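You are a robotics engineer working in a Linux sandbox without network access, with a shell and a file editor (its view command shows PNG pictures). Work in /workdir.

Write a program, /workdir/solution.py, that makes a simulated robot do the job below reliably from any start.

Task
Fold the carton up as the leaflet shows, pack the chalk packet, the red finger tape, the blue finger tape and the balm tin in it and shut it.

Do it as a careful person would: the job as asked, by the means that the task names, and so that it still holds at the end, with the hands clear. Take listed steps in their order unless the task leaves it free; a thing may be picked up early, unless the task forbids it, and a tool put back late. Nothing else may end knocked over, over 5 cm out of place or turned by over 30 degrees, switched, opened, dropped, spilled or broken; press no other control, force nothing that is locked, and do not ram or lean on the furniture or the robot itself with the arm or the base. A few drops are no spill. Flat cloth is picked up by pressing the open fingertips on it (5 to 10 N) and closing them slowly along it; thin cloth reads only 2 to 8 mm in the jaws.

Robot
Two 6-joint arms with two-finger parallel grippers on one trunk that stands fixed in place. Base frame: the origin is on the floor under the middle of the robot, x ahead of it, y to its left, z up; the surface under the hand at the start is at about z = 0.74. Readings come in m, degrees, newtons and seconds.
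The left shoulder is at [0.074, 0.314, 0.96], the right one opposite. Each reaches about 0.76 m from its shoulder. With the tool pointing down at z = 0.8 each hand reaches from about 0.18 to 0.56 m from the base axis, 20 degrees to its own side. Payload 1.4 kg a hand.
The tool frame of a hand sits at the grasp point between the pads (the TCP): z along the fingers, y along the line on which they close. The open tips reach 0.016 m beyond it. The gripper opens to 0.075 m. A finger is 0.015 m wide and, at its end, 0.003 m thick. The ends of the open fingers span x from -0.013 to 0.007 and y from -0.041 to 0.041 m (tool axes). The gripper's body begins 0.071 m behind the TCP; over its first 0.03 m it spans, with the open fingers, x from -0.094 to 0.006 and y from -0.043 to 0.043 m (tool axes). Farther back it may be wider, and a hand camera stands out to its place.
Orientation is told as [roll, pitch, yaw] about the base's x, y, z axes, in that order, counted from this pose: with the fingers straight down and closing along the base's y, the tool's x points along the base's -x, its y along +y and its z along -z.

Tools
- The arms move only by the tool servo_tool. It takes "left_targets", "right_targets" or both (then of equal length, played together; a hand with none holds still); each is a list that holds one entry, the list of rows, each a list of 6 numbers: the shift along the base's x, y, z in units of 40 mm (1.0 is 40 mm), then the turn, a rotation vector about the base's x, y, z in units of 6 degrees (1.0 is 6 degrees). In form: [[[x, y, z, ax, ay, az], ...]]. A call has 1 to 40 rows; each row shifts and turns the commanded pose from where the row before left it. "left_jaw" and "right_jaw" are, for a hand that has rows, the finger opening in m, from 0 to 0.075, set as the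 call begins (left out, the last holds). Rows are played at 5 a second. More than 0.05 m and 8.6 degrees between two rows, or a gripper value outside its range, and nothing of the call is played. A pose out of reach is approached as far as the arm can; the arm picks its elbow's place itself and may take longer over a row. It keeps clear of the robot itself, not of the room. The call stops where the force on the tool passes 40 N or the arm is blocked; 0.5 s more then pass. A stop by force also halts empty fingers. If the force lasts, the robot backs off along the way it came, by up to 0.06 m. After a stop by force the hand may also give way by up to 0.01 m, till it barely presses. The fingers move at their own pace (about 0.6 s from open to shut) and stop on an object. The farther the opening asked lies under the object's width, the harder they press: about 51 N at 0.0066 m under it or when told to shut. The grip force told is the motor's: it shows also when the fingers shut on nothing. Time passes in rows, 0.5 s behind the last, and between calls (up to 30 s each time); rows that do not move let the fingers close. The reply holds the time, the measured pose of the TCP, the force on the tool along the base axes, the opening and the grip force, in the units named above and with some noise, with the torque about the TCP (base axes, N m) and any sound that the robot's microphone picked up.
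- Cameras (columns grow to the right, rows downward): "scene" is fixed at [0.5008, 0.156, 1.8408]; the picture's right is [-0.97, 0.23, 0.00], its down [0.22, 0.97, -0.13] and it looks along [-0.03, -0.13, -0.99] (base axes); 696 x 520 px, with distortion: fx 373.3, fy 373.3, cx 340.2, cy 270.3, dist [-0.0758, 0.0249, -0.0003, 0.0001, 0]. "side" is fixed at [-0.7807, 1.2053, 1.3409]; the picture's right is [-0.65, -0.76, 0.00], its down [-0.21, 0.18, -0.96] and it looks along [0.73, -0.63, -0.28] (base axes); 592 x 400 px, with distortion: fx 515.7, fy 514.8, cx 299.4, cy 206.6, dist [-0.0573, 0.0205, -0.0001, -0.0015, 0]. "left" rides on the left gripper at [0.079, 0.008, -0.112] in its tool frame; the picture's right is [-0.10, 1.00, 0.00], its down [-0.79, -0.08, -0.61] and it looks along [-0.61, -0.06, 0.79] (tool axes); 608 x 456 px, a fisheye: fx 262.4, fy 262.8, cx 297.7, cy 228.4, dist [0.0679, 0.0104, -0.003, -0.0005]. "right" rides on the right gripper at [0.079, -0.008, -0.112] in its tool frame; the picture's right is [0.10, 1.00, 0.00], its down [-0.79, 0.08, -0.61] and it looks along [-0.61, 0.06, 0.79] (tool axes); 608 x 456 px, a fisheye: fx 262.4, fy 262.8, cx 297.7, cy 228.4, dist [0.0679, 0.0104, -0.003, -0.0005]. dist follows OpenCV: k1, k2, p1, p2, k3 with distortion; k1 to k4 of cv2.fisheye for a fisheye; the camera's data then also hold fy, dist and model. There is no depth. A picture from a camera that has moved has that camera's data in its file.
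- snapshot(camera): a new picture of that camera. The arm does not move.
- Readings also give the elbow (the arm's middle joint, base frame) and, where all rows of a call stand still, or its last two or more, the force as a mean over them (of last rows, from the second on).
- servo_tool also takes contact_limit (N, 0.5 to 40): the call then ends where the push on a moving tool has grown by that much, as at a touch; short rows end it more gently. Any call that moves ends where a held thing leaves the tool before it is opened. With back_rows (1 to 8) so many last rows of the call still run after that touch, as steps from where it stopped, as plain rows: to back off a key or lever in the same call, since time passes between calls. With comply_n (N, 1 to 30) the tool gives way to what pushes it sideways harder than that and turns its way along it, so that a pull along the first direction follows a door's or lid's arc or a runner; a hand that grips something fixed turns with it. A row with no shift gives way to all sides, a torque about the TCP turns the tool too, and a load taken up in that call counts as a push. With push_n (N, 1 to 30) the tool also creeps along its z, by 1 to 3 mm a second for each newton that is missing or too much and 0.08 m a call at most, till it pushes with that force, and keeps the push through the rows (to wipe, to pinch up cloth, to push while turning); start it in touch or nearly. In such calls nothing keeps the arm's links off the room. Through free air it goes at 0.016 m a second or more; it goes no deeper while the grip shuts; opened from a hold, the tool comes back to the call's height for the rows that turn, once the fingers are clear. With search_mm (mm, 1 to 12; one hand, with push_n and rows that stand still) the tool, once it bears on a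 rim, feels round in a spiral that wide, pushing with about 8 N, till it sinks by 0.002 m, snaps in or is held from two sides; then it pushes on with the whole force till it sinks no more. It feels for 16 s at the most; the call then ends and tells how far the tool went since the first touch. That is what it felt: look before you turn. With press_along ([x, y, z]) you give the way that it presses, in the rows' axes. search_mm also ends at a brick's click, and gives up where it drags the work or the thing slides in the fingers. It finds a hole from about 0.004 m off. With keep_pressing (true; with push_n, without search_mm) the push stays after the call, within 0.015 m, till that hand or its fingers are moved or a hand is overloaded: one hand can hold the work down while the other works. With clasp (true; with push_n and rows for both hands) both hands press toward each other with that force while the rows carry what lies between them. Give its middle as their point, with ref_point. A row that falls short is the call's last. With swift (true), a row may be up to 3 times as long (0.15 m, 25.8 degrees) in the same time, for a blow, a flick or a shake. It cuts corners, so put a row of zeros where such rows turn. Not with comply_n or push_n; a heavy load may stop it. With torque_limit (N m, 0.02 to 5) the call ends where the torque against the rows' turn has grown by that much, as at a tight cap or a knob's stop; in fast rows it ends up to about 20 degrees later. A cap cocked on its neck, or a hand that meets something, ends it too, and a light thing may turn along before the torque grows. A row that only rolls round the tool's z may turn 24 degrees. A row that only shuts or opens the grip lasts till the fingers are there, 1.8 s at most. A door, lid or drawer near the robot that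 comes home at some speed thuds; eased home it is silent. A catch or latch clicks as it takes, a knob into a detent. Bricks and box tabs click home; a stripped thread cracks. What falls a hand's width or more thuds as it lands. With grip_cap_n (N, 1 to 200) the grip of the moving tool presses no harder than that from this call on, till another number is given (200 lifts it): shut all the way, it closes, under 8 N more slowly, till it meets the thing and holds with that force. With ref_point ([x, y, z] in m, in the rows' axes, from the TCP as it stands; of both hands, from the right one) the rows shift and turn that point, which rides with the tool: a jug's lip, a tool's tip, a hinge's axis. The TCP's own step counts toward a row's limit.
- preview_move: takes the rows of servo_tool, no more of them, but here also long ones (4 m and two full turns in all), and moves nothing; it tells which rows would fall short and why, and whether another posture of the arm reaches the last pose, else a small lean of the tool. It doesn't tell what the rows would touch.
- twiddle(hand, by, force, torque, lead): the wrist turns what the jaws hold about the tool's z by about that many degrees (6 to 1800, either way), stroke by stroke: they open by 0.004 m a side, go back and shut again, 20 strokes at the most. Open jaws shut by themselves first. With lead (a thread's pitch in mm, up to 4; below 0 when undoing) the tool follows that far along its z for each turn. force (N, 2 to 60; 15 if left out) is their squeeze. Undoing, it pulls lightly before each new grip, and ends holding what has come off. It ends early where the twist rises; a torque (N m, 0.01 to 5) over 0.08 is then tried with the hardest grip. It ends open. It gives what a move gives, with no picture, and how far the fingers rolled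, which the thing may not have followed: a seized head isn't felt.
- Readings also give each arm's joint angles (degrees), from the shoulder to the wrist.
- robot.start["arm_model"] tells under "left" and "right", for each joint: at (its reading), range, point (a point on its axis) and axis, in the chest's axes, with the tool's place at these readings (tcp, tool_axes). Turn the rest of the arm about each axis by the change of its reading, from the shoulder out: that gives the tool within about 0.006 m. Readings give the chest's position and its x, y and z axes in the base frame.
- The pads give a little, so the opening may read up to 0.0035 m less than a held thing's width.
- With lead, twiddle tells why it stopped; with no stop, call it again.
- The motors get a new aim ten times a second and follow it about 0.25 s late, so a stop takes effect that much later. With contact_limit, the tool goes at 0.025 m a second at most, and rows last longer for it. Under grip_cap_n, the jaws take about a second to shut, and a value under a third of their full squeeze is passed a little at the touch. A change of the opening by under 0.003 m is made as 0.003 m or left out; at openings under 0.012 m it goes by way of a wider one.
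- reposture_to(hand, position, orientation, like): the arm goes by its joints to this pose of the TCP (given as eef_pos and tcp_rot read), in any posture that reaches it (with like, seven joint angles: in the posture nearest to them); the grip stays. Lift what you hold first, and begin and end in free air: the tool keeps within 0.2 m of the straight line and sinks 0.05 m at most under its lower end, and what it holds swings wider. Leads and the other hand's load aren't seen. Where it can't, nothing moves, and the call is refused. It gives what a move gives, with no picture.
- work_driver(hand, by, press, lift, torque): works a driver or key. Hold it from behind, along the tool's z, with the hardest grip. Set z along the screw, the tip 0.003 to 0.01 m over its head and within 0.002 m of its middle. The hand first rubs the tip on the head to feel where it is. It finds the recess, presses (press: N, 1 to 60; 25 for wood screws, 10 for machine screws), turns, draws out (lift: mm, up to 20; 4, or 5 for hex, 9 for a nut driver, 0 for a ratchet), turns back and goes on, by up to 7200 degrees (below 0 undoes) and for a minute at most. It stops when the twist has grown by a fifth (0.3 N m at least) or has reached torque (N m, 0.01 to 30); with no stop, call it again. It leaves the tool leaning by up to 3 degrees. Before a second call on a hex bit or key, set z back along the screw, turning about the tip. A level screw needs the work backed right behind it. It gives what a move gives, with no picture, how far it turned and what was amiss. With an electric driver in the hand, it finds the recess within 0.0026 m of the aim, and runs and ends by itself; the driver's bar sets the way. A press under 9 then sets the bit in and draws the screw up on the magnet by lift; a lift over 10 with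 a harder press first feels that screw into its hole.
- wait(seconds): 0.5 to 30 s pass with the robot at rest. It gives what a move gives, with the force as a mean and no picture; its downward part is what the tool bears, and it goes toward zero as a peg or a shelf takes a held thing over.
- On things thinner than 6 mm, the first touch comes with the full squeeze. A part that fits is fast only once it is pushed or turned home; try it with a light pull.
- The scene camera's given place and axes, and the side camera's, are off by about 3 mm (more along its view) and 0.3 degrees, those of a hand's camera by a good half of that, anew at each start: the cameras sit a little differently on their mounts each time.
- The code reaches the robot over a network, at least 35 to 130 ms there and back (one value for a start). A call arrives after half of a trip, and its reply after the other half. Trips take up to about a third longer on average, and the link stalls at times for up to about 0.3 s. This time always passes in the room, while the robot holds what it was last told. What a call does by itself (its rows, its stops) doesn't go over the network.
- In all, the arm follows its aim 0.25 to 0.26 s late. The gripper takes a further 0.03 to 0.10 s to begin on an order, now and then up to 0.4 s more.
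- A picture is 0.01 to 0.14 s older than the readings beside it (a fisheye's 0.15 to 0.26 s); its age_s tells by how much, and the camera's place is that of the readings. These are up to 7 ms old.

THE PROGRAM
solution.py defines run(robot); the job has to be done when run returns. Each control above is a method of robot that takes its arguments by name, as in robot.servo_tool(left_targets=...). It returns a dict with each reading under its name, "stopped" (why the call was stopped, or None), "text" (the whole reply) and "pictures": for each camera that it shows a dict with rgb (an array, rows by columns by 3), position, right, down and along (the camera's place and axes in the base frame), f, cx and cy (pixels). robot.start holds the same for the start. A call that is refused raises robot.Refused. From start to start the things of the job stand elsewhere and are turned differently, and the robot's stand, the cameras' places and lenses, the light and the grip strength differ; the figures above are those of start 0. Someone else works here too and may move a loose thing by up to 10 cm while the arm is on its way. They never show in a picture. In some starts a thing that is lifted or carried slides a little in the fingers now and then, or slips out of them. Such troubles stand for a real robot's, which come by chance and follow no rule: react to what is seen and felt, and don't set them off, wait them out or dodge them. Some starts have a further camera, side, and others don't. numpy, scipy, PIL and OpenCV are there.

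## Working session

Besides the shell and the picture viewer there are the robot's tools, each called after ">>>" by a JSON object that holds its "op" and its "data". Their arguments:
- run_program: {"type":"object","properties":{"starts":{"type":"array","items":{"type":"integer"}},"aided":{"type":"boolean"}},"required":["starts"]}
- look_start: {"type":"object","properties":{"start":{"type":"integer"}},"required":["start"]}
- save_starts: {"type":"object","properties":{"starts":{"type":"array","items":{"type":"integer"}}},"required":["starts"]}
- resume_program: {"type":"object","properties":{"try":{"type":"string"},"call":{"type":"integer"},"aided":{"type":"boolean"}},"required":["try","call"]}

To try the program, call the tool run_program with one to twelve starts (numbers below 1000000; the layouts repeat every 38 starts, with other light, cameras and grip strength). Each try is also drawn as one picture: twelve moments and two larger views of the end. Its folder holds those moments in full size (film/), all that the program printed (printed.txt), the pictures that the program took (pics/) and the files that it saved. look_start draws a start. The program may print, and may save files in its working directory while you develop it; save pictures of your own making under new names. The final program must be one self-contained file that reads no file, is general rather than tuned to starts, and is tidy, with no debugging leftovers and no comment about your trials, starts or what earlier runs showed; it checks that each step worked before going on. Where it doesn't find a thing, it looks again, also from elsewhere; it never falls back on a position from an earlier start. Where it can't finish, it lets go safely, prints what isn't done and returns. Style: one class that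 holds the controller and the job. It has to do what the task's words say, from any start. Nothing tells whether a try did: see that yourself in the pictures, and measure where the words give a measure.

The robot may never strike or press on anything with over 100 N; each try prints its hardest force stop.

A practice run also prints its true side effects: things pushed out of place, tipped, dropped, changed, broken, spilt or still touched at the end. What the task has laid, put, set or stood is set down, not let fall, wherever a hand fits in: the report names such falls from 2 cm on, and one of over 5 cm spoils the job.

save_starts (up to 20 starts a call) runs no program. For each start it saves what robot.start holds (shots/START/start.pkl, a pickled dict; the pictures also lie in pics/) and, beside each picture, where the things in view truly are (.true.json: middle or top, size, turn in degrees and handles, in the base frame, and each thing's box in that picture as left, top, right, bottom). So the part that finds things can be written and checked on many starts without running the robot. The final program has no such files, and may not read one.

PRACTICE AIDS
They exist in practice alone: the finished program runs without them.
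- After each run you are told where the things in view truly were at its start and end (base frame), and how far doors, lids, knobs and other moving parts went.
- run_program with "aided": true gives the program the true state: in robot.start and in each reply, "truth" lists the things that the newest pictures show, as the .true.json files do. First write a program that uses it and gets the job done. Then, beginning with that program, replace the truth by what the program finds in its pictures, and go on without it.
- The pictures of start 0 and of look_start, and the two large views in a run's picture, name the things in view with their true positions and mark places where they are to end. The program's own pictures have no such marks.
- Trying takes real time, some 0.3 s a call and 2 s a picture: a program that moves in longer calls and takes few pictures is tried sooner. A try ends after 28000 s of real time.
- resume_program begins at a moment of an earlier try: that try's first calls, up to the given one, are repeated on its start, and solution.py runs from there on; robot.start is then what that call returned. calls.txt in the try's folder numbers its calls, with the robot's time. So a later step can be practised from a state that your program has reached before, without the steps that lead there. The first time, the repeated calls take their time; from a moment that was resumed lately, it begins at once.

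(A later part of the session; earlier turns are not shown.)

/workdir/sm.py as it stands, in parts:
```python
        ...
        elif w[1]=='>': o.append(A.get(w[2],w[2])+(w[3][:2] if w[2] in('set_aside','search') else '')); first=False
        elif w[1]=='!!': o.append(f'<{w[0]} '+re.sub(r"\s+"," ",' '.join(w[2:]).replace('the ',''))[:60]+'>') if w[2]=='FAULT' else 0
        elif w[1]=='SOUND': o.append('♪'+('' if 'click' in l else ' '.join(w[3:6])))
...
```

>>> {"op": "run_program", "data": {"starts": [49,50,57,60,64,39,40,41,44,45], "aided": true}}

```text
start 49: the program ran to its end; ended at 2186 s after 2105 calls; force stops 0; side effects: none; picture: runs/099_start49/film.png
truly, at the start (base frame, m): carton middle [0.5, -0.014, 0.741], turned 149.0 degrees; chalk packet middle [0.646, 0.348, 0.752], turned -145.0 degrees; carton inside top [0.499, -0.016, 0.743], turned 149.0 degrees; finger tape middle [0.487, 0.309, 0.75], turned 170.0 degrees; finger tape middle [0.694, -0.409, 0.75], turned -179.0 degrees; balm tin middle [0.639, -0.333, 0.75], turned 137.0 degrees; carton right front ear middle [0.451, 0.14, 0.741], turned to -0.0 degrees (shut 90.0, open 0.0); carton right side middle [0.396, 0.048, 0.741], turned to 0.0 degrees (shut 90.0, open 0.0); carton right lid wing middle [0.298, -0.139, 0.741], turned to 0.0 degrees (shut 90.0, open 0.0); carton right back ear middle [0.342, -0.043, 0.741], turned to 0.0 degrees (shut 90.0, open 0.0); carton front wall middle [0.555, 0.077, 0.741], turned to -0.0 degrees (shut 90.0, open 0.0); carton lid middle [0.395, -0.193, 0.741], turned to 0.0 degrees (shut 90.0, open 0.0); carton wall top middle [0.569, 0.101, 0.741], turned to -0.0 degrees (shut 90.0, open 0.0); carton inner wall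 middle [0.583, 0.125, 0.741], turned to -0.0 degrees (shut 90.0, open 0.0); carton lid flap middle [0.345, -0.276, 0.741], turned to 0.0 degrees (shut 90.0, open 0.0); carton back wall middle [0.446, -0.106, 0.741], turned to -0.0 degrees (shut 90.0, open 0.0)
truly, at the end (base frame, m): carton middle [0.416, 0.071, 0.741], turned 180.0 degrees; chalk packet middle [0.371, 0.041, 0.755], turned 180.0 degrees; carton inside top [0.416, 0.069, 0.743], turned 180.0 degrees; finger tape middle [0.459, 0.039, 0.753], turned 78.0 degrees; finger tape middle [0.38, 0.107, 0.753], turned -81.0 degrees; balm tin middle [0.458, 0.105, 0.753], turned -129.0 degrees; carton right front ear middle [0.349, 0.15, 0.766], turned to 89.6 degrees (shut 90.0, open 0.0); carton wall top middle [0.417, 0.15, 0.79], turned to 93.8 degrees (shut 90.0, open 0.0); carton front wall middle [0.417, 0.153, 0.766], turned to 89.4 degrees (shut 90.0, open 0.0); carton inner wall middle [0.417, 0.146, 0.766], turned to 85.4 degrees (shut 90.0, open 0.0); carton lid flap middle [0.417, 0.141, 0.767], turned to 85.8 degrees (shut 90.0, open 0.0); carton right side middle [0.319, 0.072, 0.766], turned to 89.8 degrees (shut 90.0, open 0.0); carton right lid wing middle [0.324, 0.067, 0.77], turned to 89.8 degrees (shut 90.0, open 0.0); carton left front ear middle [0.484, 0.149, 0.766], turned to 89.6 degrees (shut 90.0, open 0.0); carton lid middle [0.416, 0.064, 0.789], turned to 93.9 degrees (shut 90.0, open 0.0); carton right back ear middle [0.346, -0.007, 0.766], turned to 89.4 degrees (shut 90.0, open 0.0)
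truly, parts that move: carton right front ear turns from 90 (shut) to 0 (open) degrees: -0 at the start, -72.8 to 166.6 on the way, 89.6 at the end; carton right side turns from 90 (shut) to 0 (open) degrees: 0 at the start, -0.1 to 159 on the way, 89.8 at the end; carton right lid wing turns from 90 (shut) to 0 (open) degrees: 0 at the start, 0 to 172 on the way, 89.8 at the end; carton right back ear turns from 90 (shut) to 0 (open) degrees: 0 at the start, -72.7 to 163.3 on the way, 89.4 at the end; carton front wall turns from 90 (shut) to 0 (open) degrees: -0 at the start, -0.2 to 92.1 on the way, 89.4 at the end; carton lid turns from 90 (shut) to 0 (open) degrees: 0 at the start, -1.4 to 94.9 on the way, 93.9 at the end; carton wall top turns from 90 (shut) to 0 (open) degrees: -0 at the start, -0 to 97.2 on the way, 93.8 at the end; carton inner wall turns from 90 (shut) to 0 (open) degrees: -0 at the start, -0.3 to 109.3 on the way, 85.4 at the end
Trying again: the right hand cannot reach [ 0.52  -0.137  0.82 ]
Trying again: the carton does not look as expected
Trying again: the carton does not look as expected
Trying again: the carton does not look as expected
Trying again: the inner wall does not go over the ears
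Trying again: the carton does not look as expected
Trying again: a finger has come down on the blue finger tape
Trying again: the carton does not look as expected
Trying again: the carton does not look as expected
Trying again: the carton does not look as expected

start 50: the program ran to its end; ended at 2122 s after 2046 calls; force stops 2, the hardest at 40 N; side effects: none; picture: runs/099_start50/film.png
truly, at the start (base frame, m): carton middle [0.467, -0.074, 0.741], turned -180.0 degrees; chalk packet middle [0.639, 0.327, 0.752], turned 112.0 degrees; carton inside top [0.467, -0.076, 0.743], turned -180.0 degrees; finger tape middle [0.451, 0.277, 0.75], turned -55.0 degrees; finger tape middle [0.547, -0.457, 0.75], turned -54.0 degrees; balm tin middle [0.687, -0.338, 0.75], turned -24.0 degrees; carton right front ear middle [0.346, 0.033, 0.741], turned to -0.0 degrees (shut 90.0, open 0.0); carton inner wall middle [0.467, 0.087, 0.741], turned to -0.0 degrees (shut 90.0, open 0.0); carton wall top middle [0.467, 0.06, 0.741], turned to -0.0 degrees (shut 90.0, open 0.0); carton front wall middle [0.467, 0.032, 0.741], turned to -0.0 degrees (shut 90.0, open 0.0); carton right side middle [0.346, -0.074, 0.741], turned to 0.0 degrees (shut 90.0, open 0.0); carton right lid wing middle [0.356, -0.285, 0.741], turned to 0.0 degrees (shut 90.0, open 0.0); carton left front ear middle [0.588, 0.033, 0.741], turned to -0.0 degrees (shut 90.0, open 0.0); carton right back ear middle [0.346, -0.18, 0.741], turned to 0.0 degrees (shut 90.0, open 0.0); carton lid flap middle [0.467, -0.378, 0.741], turned to 0.0 degrees (shut 90.0, open 0.0); carton back wall middle [0.467, -0.18, 0.741], turned to -0.0 degrees (shut 90.0, open 0.0)
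truly, at the end (base frame, m): carton middle [0.426, 0.066, 0.741], turned 177.0 degrees; chalk packet middle [0.383, 0.037, 0.755], turned 178.0 degrees; carton inside top [0.426, 0.064, 0.743], turned 177.0 degrees; finger tape middle [0.466, 0.033, 0.753], turned -144.0 degrees; finger tape middle [0.387, 0.107, 0.753], turned -9.0 degrees; balm tin middle [0.468, 0.098, 0.753], turned 66.0 degrees; carton right front ear middle [0.362, 0.147, 0.766], turned to 89.6 degrees (shut 90.0, open 0.0); carton wall top middle [0.43, 0.144, 0.79], turned to 93.4 degrees (shut 90.0, open 0.0); carton front wall middle [0.43, 0.147, 0.766], turned to 89.4 degrees (shut 90.0, open 0.0); carton inner wall middle [0.429, 0.14, 0.766], turned to 85.8 degrees (shut 90.0, open 0.0); carton lid flap middle [0.429, 0.136, 0.764], turned to 84.8 degrees (shut 90.0, open 0.0); carton right side middle [0.33, 0.07, 0.766], turned to 89.9 degrees (shut 90.0, open 0.0); carton right lid wing middle [0.334, 0.065, 0.768], turned to 90.2 degrees (shut 90.0, open 0.0); carton left front ear middle [0.497, 0.141, 0.766], turned to 89.6 degrees (shut 90.0, open 0.0); carton lid middle [0.426, 0.058, 0.787], turned to 94.9 degrees (shut 90.0, open 0.0); carton right back ear middle [0.354, -0.01, 0.766], turned to 89.4 degrees (shut 90.0, open 0.0)
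truly, parts that move: carton right front ear turns from 90 (shut) to 0 (open) degrees: -0 at the start, -73.6 to 166 on the way, 89.6 at the end; carton inner wall turns from 90 (shut) to 0 (open) degrees: -0 at the start, -0 to 109.3 on the way, 85.8 at the end; carton wall top turns from 90 (shut) to 0 (open) degrees: -0 at the start, -0.1 to 98.6 on the way, 93.4 at the end; carton front wall turns from 90 (shut) to 0 (open) degrees: -0 at the start, -0.1 to 90.8 on the way, 89.4 at the end; carton right side turns from 90 (shut) to 0 (open) degrees: 0 at the start, 0 to 159.3 on the way, 89.9 at the end; carton right lid wing turns from 90 (shut) to 0 (open) degrees: 0 at the start, 0 to 172 on the way, 90.2 at the end; carton left front ear turns from 90 (shut) to 0 (open) degrees: -0 at the start, -40.6 to 165.8 on the way, 89.6 at the end; carton right back ear turns from 90 (shut) to 0 (open) degrees: 0 at the start, -73.6 to 163.4 on the way, 89.4 at the end
Trying again: stopped in row 9 (left hand): the force on the tool passed its limit at 40 N (the readings are from after the stop); the commanded pose is now the measured one
Trying again: stopped in row 7 (left hand): the arm was blocked (hand on something outside); the commanded pose is now the measured one
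Trying again: stopped in row 6 (left hand): the arm was blocked (hand on something outside); the commanded pose is now the measured one
Trying again: stopped in row 9 (left hand): the force on the tool passed its limit at 40 N (the readings are from after the stop); the commanded pose is now the measured one

start 57: the program ran to its end; ended at 1856 s after 1730 calls; force stops 1, the hardest at 40 N; side effects: none; picture: runs/099_start57/film.png
truly, at the start (base frame, m): carton middle [0.522, 0.134, 0.741], turned 148.0 degrees; chalk packet middle [0.736, 0.405, 0.752], turned -78.0 degrees; carton inside top [0.521, 0.133, 0.743], turned 148.0 degrees; finger tape middle [0.445, 0.372, 0.75], turned -85.0 degrees; finger tape middle [0.502, -0.229, 0.75], turned -83.0 degrees; balm tin middle [0.742, -0.264, 0.75], turned 109.0 degrees; carton right lid wing middle [0.316, 0.016, 0.741], turned to 0.0 degrees (shut 90.0, open 0.0); carton right side middle [0.42, 0.199, 0.741], turned to 0.0 degrees (shut 90.0, open 0.0); carton right back ear middle [0.363, 0.109, 0.741], turned to 0.0 degrees (shut 90.0, open 0.0); carton lid flap middle [0.36, -0.123, 0.741], turned to 0.0 degrees (shut 90.0, open 0.0); carton lid middle [0.411, -0.041, 0.741], turned to -0.0 degrees (shut 90.0, open 0.0); carton right front ear middle [0.477, 0.29, 0.741], turned to -0.0 degrees (shut 90.0, open 0.0); carton back wall middle [0.465, 0.044, 0.741], turned to -0.0 degrees (shut 90.0, open 0.0); carton front wall middle [0.579, 0.224, 0.741], turned to -0.0 degrees (shut 90.0, open 0.0); carton left lid wing middle [0.504, -0.103, 0.741], turned to 0.0 degrees (shut 90.0, open 0.0); carton wall top middle [0.594, 0.248, 0.741], turned to -0.0 degrees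 (shut 90.0, open 0.0)
truly, at the end (base frame, m): carton middle [0.411, 0.053, 0.741], turned -178.0 degrees; chalk packet middle [0.743, 0.407, 0.752], turned -78.0 degrees; carton inside top [0.411, 0.051, 0.743], turned -178.0 degrees; finger tape middle [0.444, 0.416, 0.75], turned -79.0 degrees; finger tape middle [0.506, -0.351, 0.75], turned -99.0 degrees; balm tin middle [0.742, -0.264, 0.75], turned 109.0 degrees; carton lid flap middle [0.421, -0.198, 0.874], turned to 53.0 degrees (shut 90.0, open 0.0); carton right lid wing middle [0.326, -0.129, 0.829], turned to 89.5 degrees (shut 90.0, open 0.0); carton right front ear middle [0.341, 0.128, 0.766], turned to 89.6 degrees (shut 90.0, open 0.0); carton wall top middle [0.408, 0.131, 0.791], turned to 89.4 degrees (shut 90.0, open 0.0); carton lid middle [0.418, -0.133, 0.812], turned to -1.4 degrees (shut 90.0, open 0.0); carton front wall middle [0.408, 0.135, 0.766], turned to 89.4 degrees (shut 90.0, open 0.0); carton inner wall middle [0.408, 0.127, 0.766], turned to 89.8 degrees (shut 90.0, open 0.0); carton left front ear middle [0.475, 0.134, 0.766], turned to 89.6 degrees (shut 90.0, open 0.0); carton right side middle [0.315, 0.049, 0.766], turned to 90.1 degrees (shut 90.0, open 0.0); carton left lid wing middle [0.509, -0.122, 0.829], turned to 94.3 degrees (shut 90.0, open 0.0)
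truly, parts that move: carton right lid wing turns from 90 (shut) to 0 (open) degrees: 0 at the start, 0 to 172 on the way, 89.5 at the end; carton right side turns from 90 (shut) to 0 (open) degrees: 0 at the start, 0 to 158.6 on the way, 90.1 at the end; carton right back ear turns from 90 (shut) to 0 (open) degrees: 0 at the start, -71.6 to 171 on the way, 92.6 at the end; carton lid flap turns from 90 (shut) to 0 (open) degrees: 0 at the start, 0 to 110.3 on the way, 53 at the end; carton lid turns from 90 (shut) to 0 (open) degrees: -0 at the start, -4.5 to 8.7 on the way, -1.4 at the end; carton right front ear turns from 90 (shut) to 0 (open) degrees: -0 at the start, -71.6 to 166.1 on the way, 89.6 at the end; carton back wall turns from 90 (shut) to 0 (open) degrees: -0 at the start, -0.5 to 89.7 on the way, 34.9 at the end; carton front wall turns from 90 (shut) to 0 (open) degrees: -0 at the start, -0.1 to 90.8 on the way, 89.4 at the end
Trying again: the left hand cannot reach [0.5   0.115 0.82 ]
Trying again: stopped in row 6 (right hand): the force on the tool passed its limit at 40 N (the readings are from after the stop); the commanded pose is now the measured one
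Gave up: the chalk packet does not get into the carton. Not done: packing; shutting the lid

start 60: the program ran to its end; ended at 1353 s after 1221 calls; force stops 0; side effects: none; picture: runs/099_start60/film.png
truly, at the start (base frame, m): carton middle [0.446, -0.018, 0.741], turned 168.0 degrees; chalk packet middle [0.374, 0.365, 0.752], turned 114.0 degrees; carton inside top [0.446, -0.02, 0.743], turned 168.0 degrees; finger tape middle [0.585, 0.295, 0.75], turned -139.0 degrees; finger tape middle [0.6, -0.279, 0.75], turned 64.0 degrees; balm tin middle [0.668, -0.381, 0.75], turned -23.0 degrees; carton right back ear middle [0.305, -0.095, 0.741], turned to 0.0 degrees (shut 90.0, open 0.0); carton right lid wing middle [0.293, -0.199, 0.741], turned to 0.0 degrees (shut 90.0, open 0.0); carton back wall middle [0.423, -0.122, 0.741], turned to -0.0 degrees (shut 90.0, open 0.0); carton lid middle [0.401, -0.22, 0.741], turned to 0.0 degrees (shut 90.0, open 0.0); carton right side middle [0.328, 0.008, 0.741], turned to 0.0 degrees (shut 90.0, open 0.0); carton right front ear middle [0.351, 0.113, 0.741], turned to -0.0 degrees (shut 90.0, open 0.0); carton lid flap middle [0.381, -0.315, 0.741], turned to 0.0 degrees (shut 90.0, open 0.0); carton left back ear middle [0.541, -0.147, 0.741], turned to 0.0 degrees (shut 90.0, open 0.0); carton left lid wing middle [0.509, -0.247, 0.741], turned to 0.0 degrees (shut 90.0, open 0.0); carton front wall middle [0.469, 0.086, 0.741], turned to -0.0 degrees (shut 90.0, open 0.0)
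truly, at the end (base frame, m): carton middle [0.375, 0.073, 0.741], turned 171.0 degrees; chalk packet middle [0.374, 0.365, 0.752], turned 114.0 degrees; carton inside top [0.375, 0.072, 0.743], turned 171.0 degrees; finger tape middle [0.585, 0.295, 0.75], turned -139.0 degrees; finger tape middle [0.56, -0.403, 0.75], turned 51.0 degrees; balm tin middle [0.668, -0.381, 0.75], turned -23.0 degrees; carton lid flap middle [0.33, -0.227, 0.742], turned to 0.3 degrees (shut 90.0, open 0.0); carton right front ear middle [0.32, 0.161, 0.766], turned to 89.6 degrees (shut 90.0, open 0.0); carton wall top middle [0.387, 0.151, 0.791], turned to 89.6 degrees (shut 90.0, open 0.0); carton front wall middle [0.387, 0.154, 0.766], turned to 89.4 degrees (shut 90.0, open 0.0); carton inner wall middle [0.386, 0.147, 0.766], turned to 89.6 degrees (shut 90.0, open 0.0); carton lid middle [0.344, -0.132, 0.741], turned to -0.0 degrees (shut 90.0, open 0.0); carton right lid wing middle [0.234, -0.118, 0.742], turned to 0.1 degrees (shut 90.0, open 0.0); carton right side middle [0.28, 0.088, 0.766], turned to 90.0 degrees (shut 90.0, open 0.0); carton left front ear middle [0.454, 0.141, 0.766], turned to 89.6 degrees (shut 90.0, open 0.0); carton left lid wing middle [0.453, -0.151, 0.746], turned to 12.9 degrees (shut 90.0, open 0.0)
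truly, parts that move: carton right back ear turns from 90 (shut) to 0 (open) degrees: 0 at the start, -69.5 to 162.5 on the way, 84 at the end; carton right lid wing turns from 90 (shut) to 0 (open) degrees: 0 at the start, 0 to 0.1 on the way, 0.1 at the end; carton back wall turns from 90 (shut) to 0 (open) degrees: -0 at the start, -0.1 to 3.4 on the way, -0 at the end; carton lid turns from 90 (shut) to 0 (open) degrees: 0 at the start, 0 to 0.2 on the way, -0 at the end; carton right side turns from 90 (shut) to 0 (open) degrees: 0 at the start, 0 to 158 on the way, 90 at the end; carton right front ear turns from 90 (shut) to 0 (open) degrees: -0 at the start, -69.5 to 166.5 on the way, 89.6 at the end; carton lid flap turns from 90 (shut) to 0 (open) degrees: 0 at the start, 0 to 0.3 on the way, 0.3 at the end; carton left back ear turns from 90 (shut) to 0 (open) degrees: 0 at the start, -28.6 to 164 on the way, 86.5 at the end
Trying again: stopped in row 8 (right hand): the arm was blocked (hand on something outside); the commanded pose is now the measured one
Trying again: stopped in row 7 (right hand): the arm was blocked (hand on something outside); the commanded pose is now the measured one
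Trying again: stopped in row 6 (right hand): the arm was blocked (hand on something outside); the commanded pose is now the measured one
Trying again: stopped in row 5 (right hand): the arm was blocked (hand on something outside); the commanded pose is now the measured one
Trying again: stopped in row 2 (right hand): the arm was blocked (hand on something outside); the commanded pose is now the measured one
Trying again: stopped in row 2 (right hand): the arm was blocked (hand on something outside); the commanded pose is now the measured one
Gave up: the lid's left wing does not stay up. Not done: creasing the lid's wings and flap; folding the back wall up; packing; shutting the lid

start 64: the program ran to its end; ended at 1762 s after 1774 calls; force stops 0; side effects: none; picture: runs/099_start64/film.png
truly, at the start (base frame, m): carton middle [0.419, 0.134, 0.741], turned 143.0 degrees; chalk packet middle [0.633, 0.394, 0.752], turned 77.0 degrees; carton inside top [0.418, 0.133, 0.743], turned 143.0 degrees; finger tape middle [0.504, 0.462, 0.75], turned -114.0 degrees; finger tape middle [0.564, -0.311, 0.75], turned -119.0 degrees; balm tin middle [0.593, -0.087, 0.75], turned -99.0 degrees; carton right side middle [0.323, 0.207, 0.741], turned to 0.0 degrees (shut 90.0, open 0.0); carton right back ear middle [0.259, 0.123, 0.741], turned to 0.0 degrees (shut 90.0, open 0.0); carton right front ear middle [0.388, 0.293, 0.741], turned to -0.0 degrees (shut 90.0, open 0.0); carton back wall middle [0.355, 0.049, 0.741], turned to -0.0 degrees (shut 90.0, open 0.0); carton right lid wing middle [0.204, 0.033, 0.741], turned to 0.0 degrees (shut 90.0, open 0.0); carton front wall middle [0.483, 0.219, 0.741], turned to -0.0 degrees (shut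 90.0, open 0.0); carton lid middle [0.294, -0.031, 0.741], turned to -0.0 degrees (shut 90.0, open 0.0); carton wall top middle [0.5, 0.241, 0.741], turned to -0.0 degrees (shut 90.0, open 0.0); carton inner wall middle [0.517, 0.263, 0.741], turned to -0.0 degrees (shut 90.0, open 0.0); carton lid flap middle [0.236, -0.108, 0.741], turned to 0.0 degrees (shut 90.0, open 0.0)
truly, at the end (base frame, m): carton middle [0.411, 0.059, 0.741], turned 178.0 degrees; chalk packet middle [0.369, 0.031, 0.755], turned -2.0 degrees; carton inside top [0.411, 0.057, 0.743], turned 178.0 degrees; finger tape middle [0.453, 0.026, 0.753], turned 133.0 degrees; finger tape middle [0.375, 0.09, 0.753], turned -102.0 degrees; balm tin middle [0.455, 0.094, 0.753], turned -61.0 degrees; carton right front ear middle [0.347, 0.14, 0.766], turned to 89.6 degrees (shut 90.0, open 0.0); carton wall top middle [0.414, 0.138, 0.79], turned to 93.4 degrees (shut 90.0, open 0.0); carton front wall middle [0.414, 0.141, 0.766], turned to 89.4 degrees (shut 90.0, open 0.0); carton inner wall middle [0.414, 0.134, 0.766], turned to 85.7 degrees (shut 90.0, open 0.0); carton lid flap middle [0.414, 0.129, 0.768], turned to 86.2 degrees (shut 90.0, open 0.0); carton right side middle [0.315, 0.062, 0.766], turned to 89.7 degrees (shut 90.0, open 0.0); carton left front ear middle [0.481, 0.135, 0.766], turned to 89.6 degrees (shut 90.0, open 0.0); carton right lid wing middle [0.319, 0.058, 0.77], turned to 90.0 degrees (shut 90.0, open 0.0); carton lid middle [0.411, 0.052, 0.789], turned to 93.4 degrees (shut 90.0, open 0.0); carton right back ear middle [0.339, -0.017, 0.766], turned to 89.4 degrees (shut 90.0, open 0.0)
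truly, parts that move: carton right side turns from 90 (shut) to 0 (open) degrees: 0 at the start, 0 to 157.9 on the way, 89.7 at the end; carton right back ear turns from 90 (shut) to 0 (open) degrees: 0 at the start, -69 to 162.2 on the way, 89.4 at the end; carton right front ear turns from 90 (shut) to 0 (open) degrees: -0 at the start, -69 to 165.3 on the way, 89.6 at the end; carton back wall turns from 90 (shut) to 0 (open) degrees: -0 at the start, -0.1 to 90.5 on the way, 87.5 at the end; carton right lid wing turns from 90 (shut) to 0 (open) degrees: 0 at the start, 0 to 172 on the way, 90 at the end; carton front wall turns from 90 (shut) to 0 (open) degrees: -0 at the start, -0.1 to 90.6 on the way, 89.4 at the end; carton lid turns from 90 (shut) to 0 (open) degrees: -0 at the start, -2.7 to 94.9 on the way, 93.4 at the end; carton wall top turns from 90 (shut) to 0 (open) degrees: -0 at the start, -0 to 97.3 on the way, 93.4 at the end

start 39: the program ran to its end; ended at 1842 s after 1706 calls; force stops 0; side effects: none; picture: runs/099_start39/film.png
truly, at the start (base frame, m): carton middle [0.377, 0.118, 0.741], turned -174.0 degrees; chalk packet middle [0.356, 0.427, 0.752], turned 0.0 degrees; carton inside top [0.378, 0.116, 0.743], turned -174.0 degrees; finger tape middle [0.598, 0.365, 0.75], turned 120.0 degrees; finger tape middle [0.313, -0.38, 0.75], turned -115.0 degrees; balm tin middle [0.492, -0.286, 0.75], turned -161.0 degrees; carton right front ear middle [0.246, 0.212, 0.741], turned to -0.0 degrees (shut 90.0, open 0.0); carton right side middle [0.257, 0.105, 0.741], turned to 0.0 degrees (shut 90.0, open 0.0); carton front wall middle [0.367, 0.223, 0.741], turned to -0.0 degrees (shut 90.0, open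 0.0); carton wall top middle [0.364, 0.251, 0.741], turned to -0.0 degrees (shut 90.0, open 0.0); carton inner wall middle [0.361, 0.278, 0.741], turned to -0.0 degrees (shut 90.0, open 0.0); carton right back ear middle [0.268, 0.0, 0.741], turned to 0.0 degrees (shut 90.0, open 0.0); carton back wall middle [0.388, 0.012, 0.741], turned to -0.0 degrees (shut 90.0, open 0.0); carton left front ear middle [0.487, 0.237, 0.741], turned to -0.0 degrees (shut 90.0, open 0.0); carton left side middle [0.498, 0.13, 0.741], turned to 0.0 degrees (shut 90.0, open 0.0); carton lid flap middle [0.408, -0.185, 0.741], turned to 0.0 degrees (shut 90.0, open 0.0)
truly, at the end (base frame, m): carton middle [0.403, 0.051, 0.741], turned 179.0 degrees; chalk packet middle [0.362, 0.018, 0.755], turned 0.0 degrees; carton inside top [0.403, 0.05, 0.743], turned 179.0 degrees; finger tape middle [0.443, 0.017, 0.753], turned 16.0 degrees; balm tin middle [0.446, 0.084, 0.753], turned -74.0 degrees; carton wall top middle [0.405, 0.13, 0.791], turned to 89.8 degrees (shut 90.0, open 0.0); carton front wall middle [0.405, 0.133, 0.766], turned to 89.4 degrees (shut 90.0, open 0.0); carton inner wall middle [0.405, 0.126, 0.766], turned to 89.4 degrees (shut 90.0, open 0.0); carton lid flap middle [0.405, 0.121, 0.766], turned to 85.5 degrees (shut 90.0, open 0.0); carton left front ear middle [0.472, 0.128, 0.766], turned to 89.6 degrees (shut 90.0, open 0.0); carton right side middle [0.308, 0.053, 0.766], turned to 91.4 degrees (shut 90.0, open 0.0); carton right lid wing middle [0.311, 0.048, 0.769], turned to 90.1 degrees (shut 90.0, open 0.0); carton lid middle [0.403, 0.044, 0.788], turned to 94.2 degrees (shut 90.0, open 0.0); carton back wall middle [0.402, -0.031, 0.766], turned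 to 87.5 degrees (shut 90.0, open 0.0); carton left lid wing middle [0.494, 0.045, 0.769], turned to 94.4 degrees (shut 90.0, open 0.0); carton left side middle [0.5, 0.05, 0.766], turned to 89.7 degrees (shut 90.0, open 0.0)
truly, parts that move: carton right front ear turns from 90 (shut) to 0 (open) degrees: -0 at the start, -71.4 to 165.6 on the way, 90.1 at the end; carton right side turns from 90 (shut) to 0 (open) degrees: 0 at the start, 0 to 158.6 on the way, 91.4 at the end; carton front wall turns from 90 (shut) to 0 (open) degrees: -0 at the start, -0.2 to 90.7 on the way, 89.4 at the end; carton wall top turns from 90 (shut) to 0 (open) degrees: -0 at the start, -0 to 97.8 on the way, 89.8 at the end; carton inner wall turns from 90 (shut) to 0 (open) degrees: -0 at the start, -0.2 to 109.7 on the way, 89.4 at the end; carton right back ear turns from 90 (shut) to 0 (open) degrees: 0 at the start, -71.3 to 171.2 on the way, 90.6 at the end; carton back wall turns from 90 (shut) to 0 (open) degrees: -0 at the start, -0.1 to 90.5 on the way, 87.5 at the end; carton left front ear turns from 90 (shut) to 0 (open) degrees: -0 at the start, -29.3 to 166.2 on the way, 89.6 at the end
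Trying again: a finger has come down on the red finger tape
Trying again: a finger has come down on the red finger tape
Trying again: a finger has come down on the red finger tape

start 40: the program ran to its end; ended at 1795 s after 1767 calls; force stops 0; side effects: none; picture: runs/099_start40/film.png
truly, at the start (base frame, m): carton middle [0.508, 0.018, 0.741], turned -179.0 degrees; chalk packet middle [0.564, 0.353, 0.752], turned -125.0 degrees; carton inside top [0.508, 0.017, 0.743], turned -179.0 degrees; finger tape middle [0.425, 0.311, 0.75], turned 126.0 degrees; finger tape middle [0.577, -0.363, 0.75], turned -135.0 degrees; balm tin middle [0.399, -0.423, 0.75], turned 108.0 degrees; carton right front ear middle [0.384, 0.123, 0.741], turned to -0.0 degrees (shut 90.0, open 0.0); carton right back ear middle [0.389, -0.09, 0.741], turned to 0.0 degrees (shut 90.0, open 0.0); carton right lid wing middle [0.402, -0.194, 0.741], turned to 0.0 degrees (shut 90.0, open 0.0); carton right side middle [0.387, 0.016, 0.741], turned to 0.0 degrees (shut 90.0, open 0.0); carton front wall middle [0.505, 0.125, 0.741], turned to -0.0 degrees (shut 90.0, open 0.0); carton wall top middle [0.505, 0.153, 0.741], turned to -0.0 degrees (shut 90.0, open 0.0); carton inner wall middle [0.504, 0.18, 0.741], turned to -0.0 degrees (shut 90.0, open 0.0); carton back wall middle [0.51, -0.088, 0.741], turned to -0.0 degrees (shut 90.0, open 0.0); carton lid middle [0.513, -0.189, 0.741], turned to 0.0 degrees (shut 90.0, open 0.0); carton lid flap middle [0.515, -0.285, 0.741], turned to 0.0 degrees (shut 90.0, open 0.0)
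truly, at the end (base frame, m): carton middle [0.405, 0.05, 0.741], turned 179.0 degrees; chalk packet middle [0.361, 0.021, 0.755], turned 180.0 degrees; carton inside top [0.405, 0.048, 0.743], turned 179.0 degrees; finger tape middle [0.45, 0.019, 0.753], turned 34.0 degrees; finger tape middle [0.368, 0.089, 0.753], turned -45.0 degrees; balm tin middle [0.445, 0.084, 0.753], turned -143.0 degrees; carton right front ear middle [0.338, 0.129, 0.766], turned to 89.6 degrees (shut 90.0, open 0.0); carton wall top middle [0.405, 0.128, 0.791], turned to 89.3 degrees (shut 90.0, open 0.0); carton front wall middle [0.405, 0.132, 0.766], turned to 89.4 degrees (shut 90.0, open 0.0); carton inner wall middle [0.405, 0.125, 0.767], turned to 89.9 degrees (shut 90.0, open 0.0); carton lid flap middle [0.405, 0.12, 0.768], turned to 86.3 degrees (shut 90.0, open 0.0); carton left front ear middle [0.473, 0.128, 0.766], turned to 89.6 degrees (shut 90.0, open 0.0); carton right side middle [0.308, 0.051, 0.766], turned to 89.9 degrees (shut 90.0, open 0.0); carton right lid wing middle [0.313, 0.046, 0.77], turned to 90.4 degrees (shut 90.0, open 0.0); carton lid middle [0.405, 0.043, 0.789], turned to 93.4 degrees (shut 90.0, open 0.0); carton right back ear middle [0.335, -0.028, 0.766], turned to 89.4 degrees (shut 90.0, open 0.0)
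truly, parts that move: carton right front ear turns from 90 (shut) to 0 (open) degrees: -0 at the start, -69.1 to 166.8 on the way, 89.6 at the end; carton right back ear turns from 90 (shut) to 0 (open) degrees: 0 at the start, -69 to 163.8 on the way, 89.4 at the end; carton right lid wing turns from 90 (shut) to 0 (open) degrees: 0 at the start, 0 to 172 on the way, 90.4 at the end; carton right side turns from 90 (shut) to 0 (open) degrees: 0 at the start, 0 to 157.9 on the way, 89.9 at the end; carton front wall turns from 90 (shut) to 0 (open) degrees: -0 at the start, -0.7 to 91.2 on the way, 89.4 at the end; carton wall top turns from 90 (shut) to 0 (open) degrees: -0 at the start, -0 to 97.5 on the way, 89.3 at the end; carton inner wall turns from 90 (shut) to 0 (open) degrees: -0 at the start, -1.2 to 100 on the way, 89.9 at the end; carton back wall turns from 90 (shut) to 0 (open) degrees: -0 at the start, -0.1 to 90.5 on the way, 90.5 at the end
Trying again: stopped in row 8 (right hand): the arm was blocked (hand on something outside); the commanded pose is now the measured one

start 41: the program ran to its end; ended at 2003 s after 1931 calls; force stops 1, the hardest at 40 N; side effects: none; picture: runs/099_start41/film.png
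truly, at the start (base frame, m): carton middle [0.509, 0.025, 0.741], turned -169.0 degrees; chalk packet middle [0.579, 0.352, 0.752], turned 166.0 degrees; carton inside top [0.509, 0.024, 0.743], turned -169.0 degrees; finger tape middle [0.4, 0.263, 0.75], turned 5.0 degrees; finger tape middle [0.611, -0.366, 0.75], turned 78.0 degrees; balm tin middle [0.42, -0.334, 0.75], turned 133.0 degrees; carton right front ear middle [0.37, 0.109, 0.741], turned to -0.0 degrees (shut 90.0, open 0.0); carton right back ear middle [0.41, -0.101, 0.741], turned to 0.0 degrees (shut 90.0, open 0.0); carton inner wall middle [0.479, 0.184, 0.741], turned to 0.0 degrees (shut 90.0, open 0.0); carton wall top middle [0.484, 0.157, 0.741], turned to -0.0 degrees (shut 90.0, open 0.0); carton front wall middle [0.489, 0.13, 0.741], turned to -0.0 degrees (shut 90.0, open 0.0); carton right side middle [0.39, 0.003, 0.741], turned to 0.0 degrees (shut 90.0, open 0.0); carton right lid wing middle [0.439, -0.202, 0.741], turned to 0.0 degrees (shut 90.0, open 0.0); carton back wall middle [0.529, -0.079, 0.741], turned to -0.0 degrees (shut 90.0, open 0.0); carton left front ear middle [0.608, 0.153, 0.741], turned to -0.0 degrees (shut 90.0, open 0.0); carton lid middle [0.547, -0.178, 0.741], turned to 0.0 degrees (shut 90.0, open 0.0)
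truly, at the end (base frame, m): carton middle [0.407, 0.068, 0.741], turned -178.0 degrees; chalk packet middle [0.368, 0.038, 0.755], turned -178.0 degrees; carton inside top [0.407, 0.067, 0.743], turned -178.0 degrees; finger tape middle [0.452, 0.039, 0.753], turned -76.0 degrees; finger tape middle [0.367, 0.101, 0.753], turned 173.0 degrees; balm tin middle [0.446, 0.099, 0.753], turned -131.0 degrees; carton right front ear middle [0.337, 0.144, 0.765], turned to 89.6 degrees (shut 90.0, open 0.0); carton wall top middle [0.404, 0.147, 0.79], turned to 92.1 degrees (shut 90.0, open 0.0); carton front wall middle [0.404, 0.15, 0.766], turned to 89.4 degrees (shut 90.0, open 0.0); carton inner wall middle [0.404, 0.143, 0.766], turned to 87.1 degrees (shut 90.0, open 0.0); carton lid flap middle [0.404, 0.138, 0.766], turned to 85.8 degrees (shut 90.0, open 0.0); carton left front ear middle [0.471, 0.149, 0.766], turned to 89.6 degrees (shut 90.0, open 0.0); carton right side middle [0.311, 0.065, 0.766], turned to 91.1 degrees (shut 90.0, open 0.0); carton right lid wing middle [0.315, 0.061, 0.77], turned to 90.3 degrees (shut 90.0, open 0.0); carton lid middle [0.407, 0.061, 0.789], turned to 93.9 degrees (shut 90.0, open 0.0); carton right back ear middle [0.341, -0.012, 0.765], turned to 89.5 degrees (shut 90.0, open 0.0)
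truly, parts that move: carton right front ear turns from 90 (shut) to 0 (open) degrees: -0 at the start, -71.1 to 165.8 on the way, 89.6 at the end; carton right back ear turns from 90 (shut) to 0 (open) degrees: 0 at the start, -71 to 165 on the way, 89.5 at the end; carton inner wall turns from 90 (shut) to 0 (open) degrees: 0 at the start, 0 to 101.4 on the way, 87.1 at the end; carton wall top turns from 90 (shut) to 0 (open) degrees: -0 at the start, -0 to 97.4 on the way, 92.1 at the end; carton front wall turns from 90 (shut) to 0 (open) degrees: -0 at the start, -0.2 to 91.1 on the way, 89.4 at the end; carton right side turns from 90 (shut) to 0 (open) degrees: 0 at the start, 0 to 158.5 on the way, 91.1 at the end; carton right lid wing turns from 90 (shut) to 0 (open) degrees: 0 at the start, 0 to 172 on the way, 90.3 at the end; carton back wall turns from 90 (shut) to 0 (open) degrees: -0 at the start, -0.1 to 90.5 on the way, 87.6 at the end
Trying again: stopped in row 1 (left hand): the force on the tool passed its limit at 40 N (the readings are from after the stop); the commanded pose is now the measured one
Trying again: the carton does not look as expected
Trying again: stopped in row 8 (right hand): the arm was blocked (hand on something outside); the commanded pose is now the measured one
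Trying again: stopped in row 7 (right hand): the arm was blocked (hand on something outside); the commanded pose is now the measured one

start 44: the program ran to its end; ended at 1793 s after 1711 calls; force stops 0; side effects: none; picture: runs/099_start44/film.png
truly, at the start (base frame, m): carton middle [0.353, 0.107, 0.741], turned 165.0 degrees; chalk packet middle [0.458, 0.36, 0.752], turned -96.0 degrees; carton inside top [0.352, 0.105, 0.743], turned 165.0 degrees; finger tape middle [0.467, 0.484, 0.75], turned 27.0 degrees; finger tape middle [0.651, -0.213, 0.75], turned 111.0 degrees; balm tin middle [0.461, -0.358, 0.75], turned 93.0 degrees; carton right front ear middle [0.264, 0.242, 0.741], turned to -0.0 degrees (shut 90.0, open 0.0); carton front wall middle [0.381, 0.21, 0.741], turned to -0.0 degrees (shut 90.0, open 0.0); carton wall top middle [0.388, 0.236, 0.741], turned to -0.0 degrees (shut 90.0, open 0.0); carton inner wall middle [0.395, 0.263, 0.741], turned to -0.0 degrees (shut 90.0, open 0.0); carton right side middle [0.236, 0.139, 0.741], turned to 0.0 degrees (shut 90.0, open 0.0); carton lid flap middle [0.273, -0.186, 0.741], turned to 0.0 degrees (shut 90.0, open 0.0); carton left front ear middle [0.498, 0.179, 0.741], turned to -0.0 degrees (shut 90.0, open 0.0); carton left side middle [0.47, 0.075, 0.741], turned to 0.0 degrees (shut 90.0, open 0.0); carton right back ear middle [0.208, 0.037, 0.741], turned to 0.0 degrees (shut 90.0, open 0.0); carton back wall middle [0.325, 0.004, 0.741], turned to -0.0 degrees (shut 90.0, open 0.0)
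truly, at the end (base frame, m): carton middle [0.397, 0.062, 0.741], turned 179.0 degrees; chalk packet middle [0.356, 0.036, 0.755], turned 179.0 degrees; carton inside top [0.397, 0.06, 0.743], turned 179.0 degrees; finger tape middle [0.441, 0.034, 0.753], turned -89.0 degrees; finger tape middle [0.356, 0.108, 0.753], turned -167.0 degrees; balm tin middle [0.436, 0.105, 0.753], turned -171.0 degrees; carton right front ear middle [0.331, 0.141, 0.766], turned to 89.6 degrees (shut 90.0, open 0.0); carton wall top middle [0.398, 0.14, 0.79], turned to 93.8 degrees (shut 90.0, open 0.0); carton front wall middle [0.399, 0.143, 0.766], turned to 89.4 degrees (shut 90.0, open 0.0); carton inner wall middle [0.398, 0.136, 0.766], turned to 85.4 degrees (shut 90.0, open 0.0); carton lid flap middle [0.398, 0.132, 0.767], turned to 86.0 degrees (shut 90.0, open 0.0); carton left front ear middle [0.466, 0.139, 0.766], turned to 89.6 degrees (shut 90.0, open 0.0); carton right side middle [0.301, 0.063, 0.766], turned to 90.2 degrees (shut 90.0, open 0.0); carton right lid wing middle [0.305, 0.059, 0.77], turned to 90.2 degrees (shut 90.0, open 0.0); carton lid middle [0.397, 0.054, 0.789], turned to 93.7 degrees (shut 90.0, open 0.0); carton left lid wing middle [0.488, 0.056, 0.77], turned to 94.4 degrees (shut 90.0, open 0.0)
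truly, parts that move: carton right front ear turns from 90 (shut) to 0 (open) degrees: -0 at the start, -73.8 to 163.4 on the way, 89.6 at the end; carton front wall turns from 90 (shut) to 0 (open) degrees: -0 at the start, -0.1 to 90.6 on the way, 89.4 at the end; carton wall top turns from 90 (shut) to 0 (open) degrees: -0 at the start, -0 to 97.8 on the way, 93.8 at the end; carton inner wall turns from 90 (shut) to 0 (open) degrees: -0 at the start, -0.1 to 101.1 on the way, 85.4 at the end; carton right side turns from 90 (shut) to 0 (open) degrees: 0 at the start, 0 to 159.3 on the way, 90.2 at the end; carton lid flap turns from 90 (shut) to 0 (open) degrees: 0 at the start, 0 to 112 on the way, 86 at the end; carton left front ear turns from 90 (shut) to 0 (open) degrees: -0 at the start, -35.3 to 164.4 on the way, 89.6 at the end; carton left side turns from 90 (shut) to 0 (open) degrees: 0 at the start, 0 to 148.3 on the way, 89.8 at the end
Trying again: stopped in row 2 (left hand): the arm was blocked (hand on something outside); the commanded pose is now the measured one

start 45: the program ran to its end; ended at 1861 s after 1741 calls; force stops 0; side effects: none; picture: runs/099_start45/film.png
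truly, at the start (base frame, m): carton middle [0.445, 0.082, 0.741], turned 163.0 degrees; chalk packet middle [0.344, 0.415, 0.752], turned 106.0 degrees; carton inside top [0.445, 0.081, 0.743], turned 163.0 degrees; finger tape middle [0.575, 0.419, 0.75], turned 36.0 degrees; finger tape middle [0.518, -0.375, 0.75], turned -54.0 degrees; balm tin middle [0.405, -0.331, 0.75], turned 78.0 degrees; carton right lid wing middle [0.279, -0.088, 0.741], turned to 0.0 degrees (shut 90.0, open 0.0); carton right front ear middle [0.36, 0.22, 0.741], turned to -0.0 degrees (shut 90.0, open 0.0); carton right side middle [0.329, 0.117, 0.741], turned to 0.0 degrees (shut 90.0, open 0.0); carton lid middle [0.386, -0.116, 0.741], turned to 0.0 degrees (shut 90.0, open 0.0); carton lid flap middle [0.359, -0.209, 0.741], turned to 0.0 degrees (shut 90.0, open 0.0); carton front wall middle [0.476, 0.184, 0.741], turned to -0.0 degrees (shut 90.0, open 0.0); carton wall top middle [0.484, 0.211, 0.741], turned to -0.0 degrees (shut 90.0, open 0.0); carton right back ear middle [0.299, 0.016, 0.741], turned to 0.0 degrees (shut 90.0, open 0.0); carton back wall middle [0.415, -0.019, 0.741], turned to -0.0 degrees (shut 90.0, open 0.0); carton inner wall middle [0.492, 0.237, 0.741], turned to -0.0 degrees (shut 90.0, open 0.0)
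truly, at the end (base frame, m): carton middle [0.407, 0.068, 0.741], turned 179.0 degrees; chalk packet middle [0.372, 0.035, 0.755], turned 180.0 degrees; carton inside top [0.407, 0.066, 0.743], turned 179.0 degrees; finger tape middle [0.454, 0.036, 0.753], turned -67.0 degrees; finger tape middle [0.368, 0.103, 0.753], turned 45.0 degrees; balm tin middle [0.449, 0.097, 0.753], turned 169.0 degrees; carton right front ear middle [0.341, 0.147, 0.766], turned to 89.6 degrees (shut 90.0, open 0.0); carton wall top middle [0.408, 0.146, 0.79], turned to 93.8 degrees (shut 90.0, open 0.0); carton front wall middle [0.408, 0.149, 0.766], turned to 89.4 degrees (shut 90.0, open 0.0); carton inner wall middle [0.408, 0.142, 0.766], turned to 85.4 degrees (shut 90.0, open 0.0); carton lid flap middle [0.408, 0.138, 0.767], turned to 85.9 degrees (shut 90.0, open 0.0); carton left front ear middle [0.475, 0.145, 0.766], turned to 89.6 degrees (shut 90.0, open 0.0); carton right side middle [0.311, 0.069, 0.766], turned to 90.0 degrees (shut 90.0, open 0.0); carton right lid wing middle [0.315, 0.064, 0.77], turned to 90.4 degrees (shut 90.0, open 0.0); carton lid middle [0.407, 0.06, 0.789], turned to 93.8 degrees (shut 90.0, open 0.0); carton right back ear middle [0.337, -0.01, 0.766], turned to 89.4 degrees (shut 90.0, open 0.0)
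truly, parts that move: carton right lid wing turns from 90 (shut) to 0 (open) degrees: 0 at the start, 0 to 172 on the way, 90.4 at the end; carton right front ear turns from 90 (shut) to 0 (open) degrees: -0 at the start, -70.3 to 165.4 on the way, 89.6 at the end; carton right side turns from 90 (shut) to 0 (open) degrees: 0 at the start, 0 to 158.2 on the way, 90 at the end; carton lid turns from 90 (shut) to 0 (open) degrees: 0 at the start, -3.1 to 94.9 on the way, 93.8 at the end; carton lid flap turns from 90 (shut) to 0 (open) degrees: 0 at the start, 0 to 111.3 on the way, 85.9 at the end; carton front wall turns from 90 (shut) to 0 (open) degrees: -0 at the start, -0.1 to 91 on the way, 89.4 at the end; carton wall top turns from 90 (shut) to 0 (open) degrees: -0 at the start, -0 to 97.3 on the way, 93.8 at the end; carton right back ear turns from 90 (shut) to 0 (open) degrees: 0 at the start, -70.3 to 163.2 on the way, 89.4 at the end
```

```bash
cd /workdir; sed -i "s/\[:60\]+'>'/[:44]+'>'/; s/' '.join(w\[2:\]).replace('the ','')/re.sub(r\"FAULT \\\\w+\\\\(.|stopped in |the |hand|[()]\",'',' '.join(w[2:]))/" sm.py; python3 sm.py 99 | cut -c1-1500
```

```text
39:|room@256 asideba C searchch|br ..|s P 2 P 25/21 S 89|br ..|s P 13 P 28 S 95|e E 44 Q 77 Q 93|e E 48 Q 88|e E 49 Q 91|e E 50 Q 91|rs 84? S 90?|rs 86? S 92?|fr@822 P 12/8 P 19/15 L 46,23/17 R 88,20/101 T ♪ |w P 23 S 96|w P 23 S 96|fl P 27 S 60|bk@1219 LL 15 PB 33?|cha@1288 C|red C <1348 a finger has come down on red finger tape' [> C <1368 a finger has come down on red finger tape' [> C <1388 a finger has come down on red finger tape' [> C|blu C|bal C|shut@1520 CL PL 85,96,62/86|end@1705
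40:|room@261|br ...|s P 9 P 25 S 89|br ..|s P 17 S 94|e E 45 Q 82|e E 48 Q 88|e E 49 Q 90|e E 78/85 Q 78/85|rs 83? S 89?|rs 86? S 93?|fr@767 P 0 P 15/8 P 21 L 48,24/20 R ♪ 92/98 T |w P 25 S 97|w P <1053 row 8 right : arm was blocked on something o> 0 P 23 S 96|fl P 23 S 56|bk@1205 LL 15 PB 32?|cha@1274 C|red C|blu C|bal C|shut@1446 CL PL 88?,75/94,49/85 PL 88?,75/94,48/86 PL 88?,75/93,48/86 PL 87?,94,48/86|end@1766
41:|room@281 asidere C asideba C|br ...|s P <408 row 1 left : force on tool passed its limit > 0 P 4 P 16/10 P 24/17 S 89|br <555 carton does not look as expected' ['<lambda>>|s P 29/22 S 95|e E 48 Q 82/87|e E 51 Q 88|e E 50 Q 90|e E 81/86 Q 80/86|rs 84? S 90?|rs 86? S 92?|fr@963 P 11/4 P 16/10 P 23 L 45,32/22 R ♪  T |w P 24 S 100|w P <1263 row 8 right : arm was blocked on something o> 4/0 P <1283 row 7 right : arm was blocked on something o> 5/0 P 28/24 S 96|fl P 21 S 63|bk@1438 LL 15 PB 32|cha@1507 C|red C|blu C|bal C|shut@1679 CL PL 85?,96,63/86|end@1930
44:|room@296|br ..|s P 10 P 28 S 89|br ..|s P <467 row 2 left : arm was blocked on something ou> 1 P 26/21 S 95|e E 46 Q 80 Q 90/94|e E 52 Q 90|e E 49 Q 90|e E 50 Q 90|rs 84? S 90?|rs 87? S 93?|fr@815 P 16/6 P 19 L 46,28/19 R ♪  T |w P 27 S 96|w P 23 S 98|fl P 26 S 56|bk@1207 LL 15 PB 32|cha@1276 C|red C|blu C|bal C|shut@1447 CL PL 84?,96,62/86|end@1710
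45:|room@256|br ....|s P 12 P 27 S 86 S 88|br ..|s P 19 S 95|e E 46 Q 82/86|e E 48 Q 87|e E 50 Q 89|e E 80/85 Q 79/85|rs 84? S 90?|rs 89?|fr@806 P 14/8 P 24/19 L 46,28/20 R 50,43 R 88,20/102 T ♪ |w P 25 S 97|w P 24/28 S 97|fl P 26 S 55|bk@1233 LL 15 PB 33|cha@1302 C|red C|blu C|bal C|shut@1474 CL PL 87?,94,53/86|end@1740
49:|room@271|br ....|s P 4 P 22/17 S 89|br . <475 right cannot reach [ 0.52 -0.137 0.82 ]' ['d> <500 carton does not look as expected' ['<lambda>>|s P 8 P 28/24 S 96|br ...|e E 45 Q 84|e E 46 Q 87|e E 52 Q 91|e E 79/85 Q 78/85|rs 83? S 90?|rs 88?|fr@900 P <946 carton does not look as expected' ['look', 1> 14/6 P <998 carton does not look as expected' ['look', 1> 23/15 L 47,22/17 R <1045 inner wall does not go over ears' ['act_or_s> 56/52,47/17 R ♪ 92/98 T |w P 24 S 100|w P <1233 work is too near for right ' ['act', 1455, '>|br ... P S|br ..|fl P 28 S 54|bk@1441 LL 15 PB 33|cha@1510 asidech C C|red C|blu <1644 carton does not look as expected' ['look', 1> asidebl C <1666 a finger has come down on blue finger tape' > <1689 carton does not look as expected' ['look', 1> asidebl C <1743 carton does not look as expected' ['look', 1> C|bal <1801 carton does not look as expected' ['look', 1> C|shut@1844 CL PL 85?,96,47/86|end@2104
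50:|room@256 asidere C|br ...|s P 0 P 0 P 0 P 0 P 0 P 0 P 0 P <541 row 9 left : force on tool passed its limit > 6 P 19/11 S 90|br ...|s P <690 row 7 left : arm was blocked on something ou> 0 P <710 row 6 left : arm was blocked on something ou> 0 P <739 row 9 left : force on tool passed its limit > 14 P 27 S 95|e E -47/-42 Q -47/-42|e E -47/-42 Q -47/-42|e E 49 Q 90|e E 78/84 Q 90|rs 88?|rs 87? S 93?|fr@1048 P 14/1 P 17/2 P 21/3 L 47,24/6 R 88,16/102 T ♪ |w P 25 S 96|w P 23 S 96|fl P 27 S 60|bk@1473 LL 16 PB 32|cha@1542 asidech C C|red C|blu C|bal asideba C C|shut@1784 CL PL 87?,96,53/85|end@2045
57:|room@256 asidere C asidebl C|br ....|s P 12 P 24 S 89|br ...|s P 27/20 S 95|br ..|e E 42 Q 81 Q 92|e E 50 Q 86|e E 51 Q 89|e E 46 Q 90|rs 82? S 89?|rs 86? S 93?|fr@925 P 14/6 P 25/18 L 48,24/20 R 55/51,33/50 R 88,16/101 T ♪ |w P 24 S 95|w P <1213 work is too near for right ' ['act', 1455, '>|br . <1242 left cannot reach [0.5 0.115 0.82 ]' ['drag'> P S|br ..|fl P <1373 row 6 right : force on tool passed its limit> 0 P 29 S 57|bk@1446 LL 16 PB 34|cha@1515 asidech draw asidech draw asidech draw asidech draw asidech draw asidech draw asidech draw asidech draw 1725 EXC [('logged', 1908), ('pack', 1702), ('f', 1935), ('pack_item', 1747), ('persist', 466)] Fault('the chalk packet does not get into the carton')
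|end@1729
60:|room@256 asidebl C|br ...|s P 12 P 27 S 84 S 89|br ..|s P 17 S 94|e E 40 Q 82|e E 48 Q 85|e E 48 Q 92|e E 78/84 Q 78/84|rs 84? S 90?|rs 88?|fr@823 P 14/6 P 20/16 L 46,28/18 R ♪ 92/99 T |w P <999 row 8 right : arm was blocked on something o> 0 P <1019 row 7 right : arm was blocked on something o> 0 P <1039 row 6 right : arm was blocked on something o> 0 P <1059 row 5 right : arm was blocked on something o> 0 P <1080 row 2 right : arm was blocked on something o> 0 P 6 P 9 P <1153 row 2 right : arm was blocked on something o> 7 P 10 P 14 1216 EXC [('logged', 1908), ('crease_lid', 1443), ('f', 1935), ('crease_wing', 1461), ('fold', 1084), ('persist', 466)] Fault("the lid's left wing does not stay up")
|end@1220
64:|room@266 asidebl C asideba C|br ...|s P 7 P 26 S 88|br ..|s P 19 S 94|e E 45 Q 83|e E 52 Q 87|e E 48 Q 89|e E 78/84 Q 77/84|rs 81? S 89?|rs 89?|fr@808 P 16/9 P 19 L 45,24/19 R 88,21/101 T ♪ |w P 25 S 95|w P 22 S 96|fl P 27 S 55|bk@1200 LL 15 PB 33|cha@1269 asidech C C|red C|blu C C|bal C|shut@1512 CL PL 87?,94,52/86|end@1773
```

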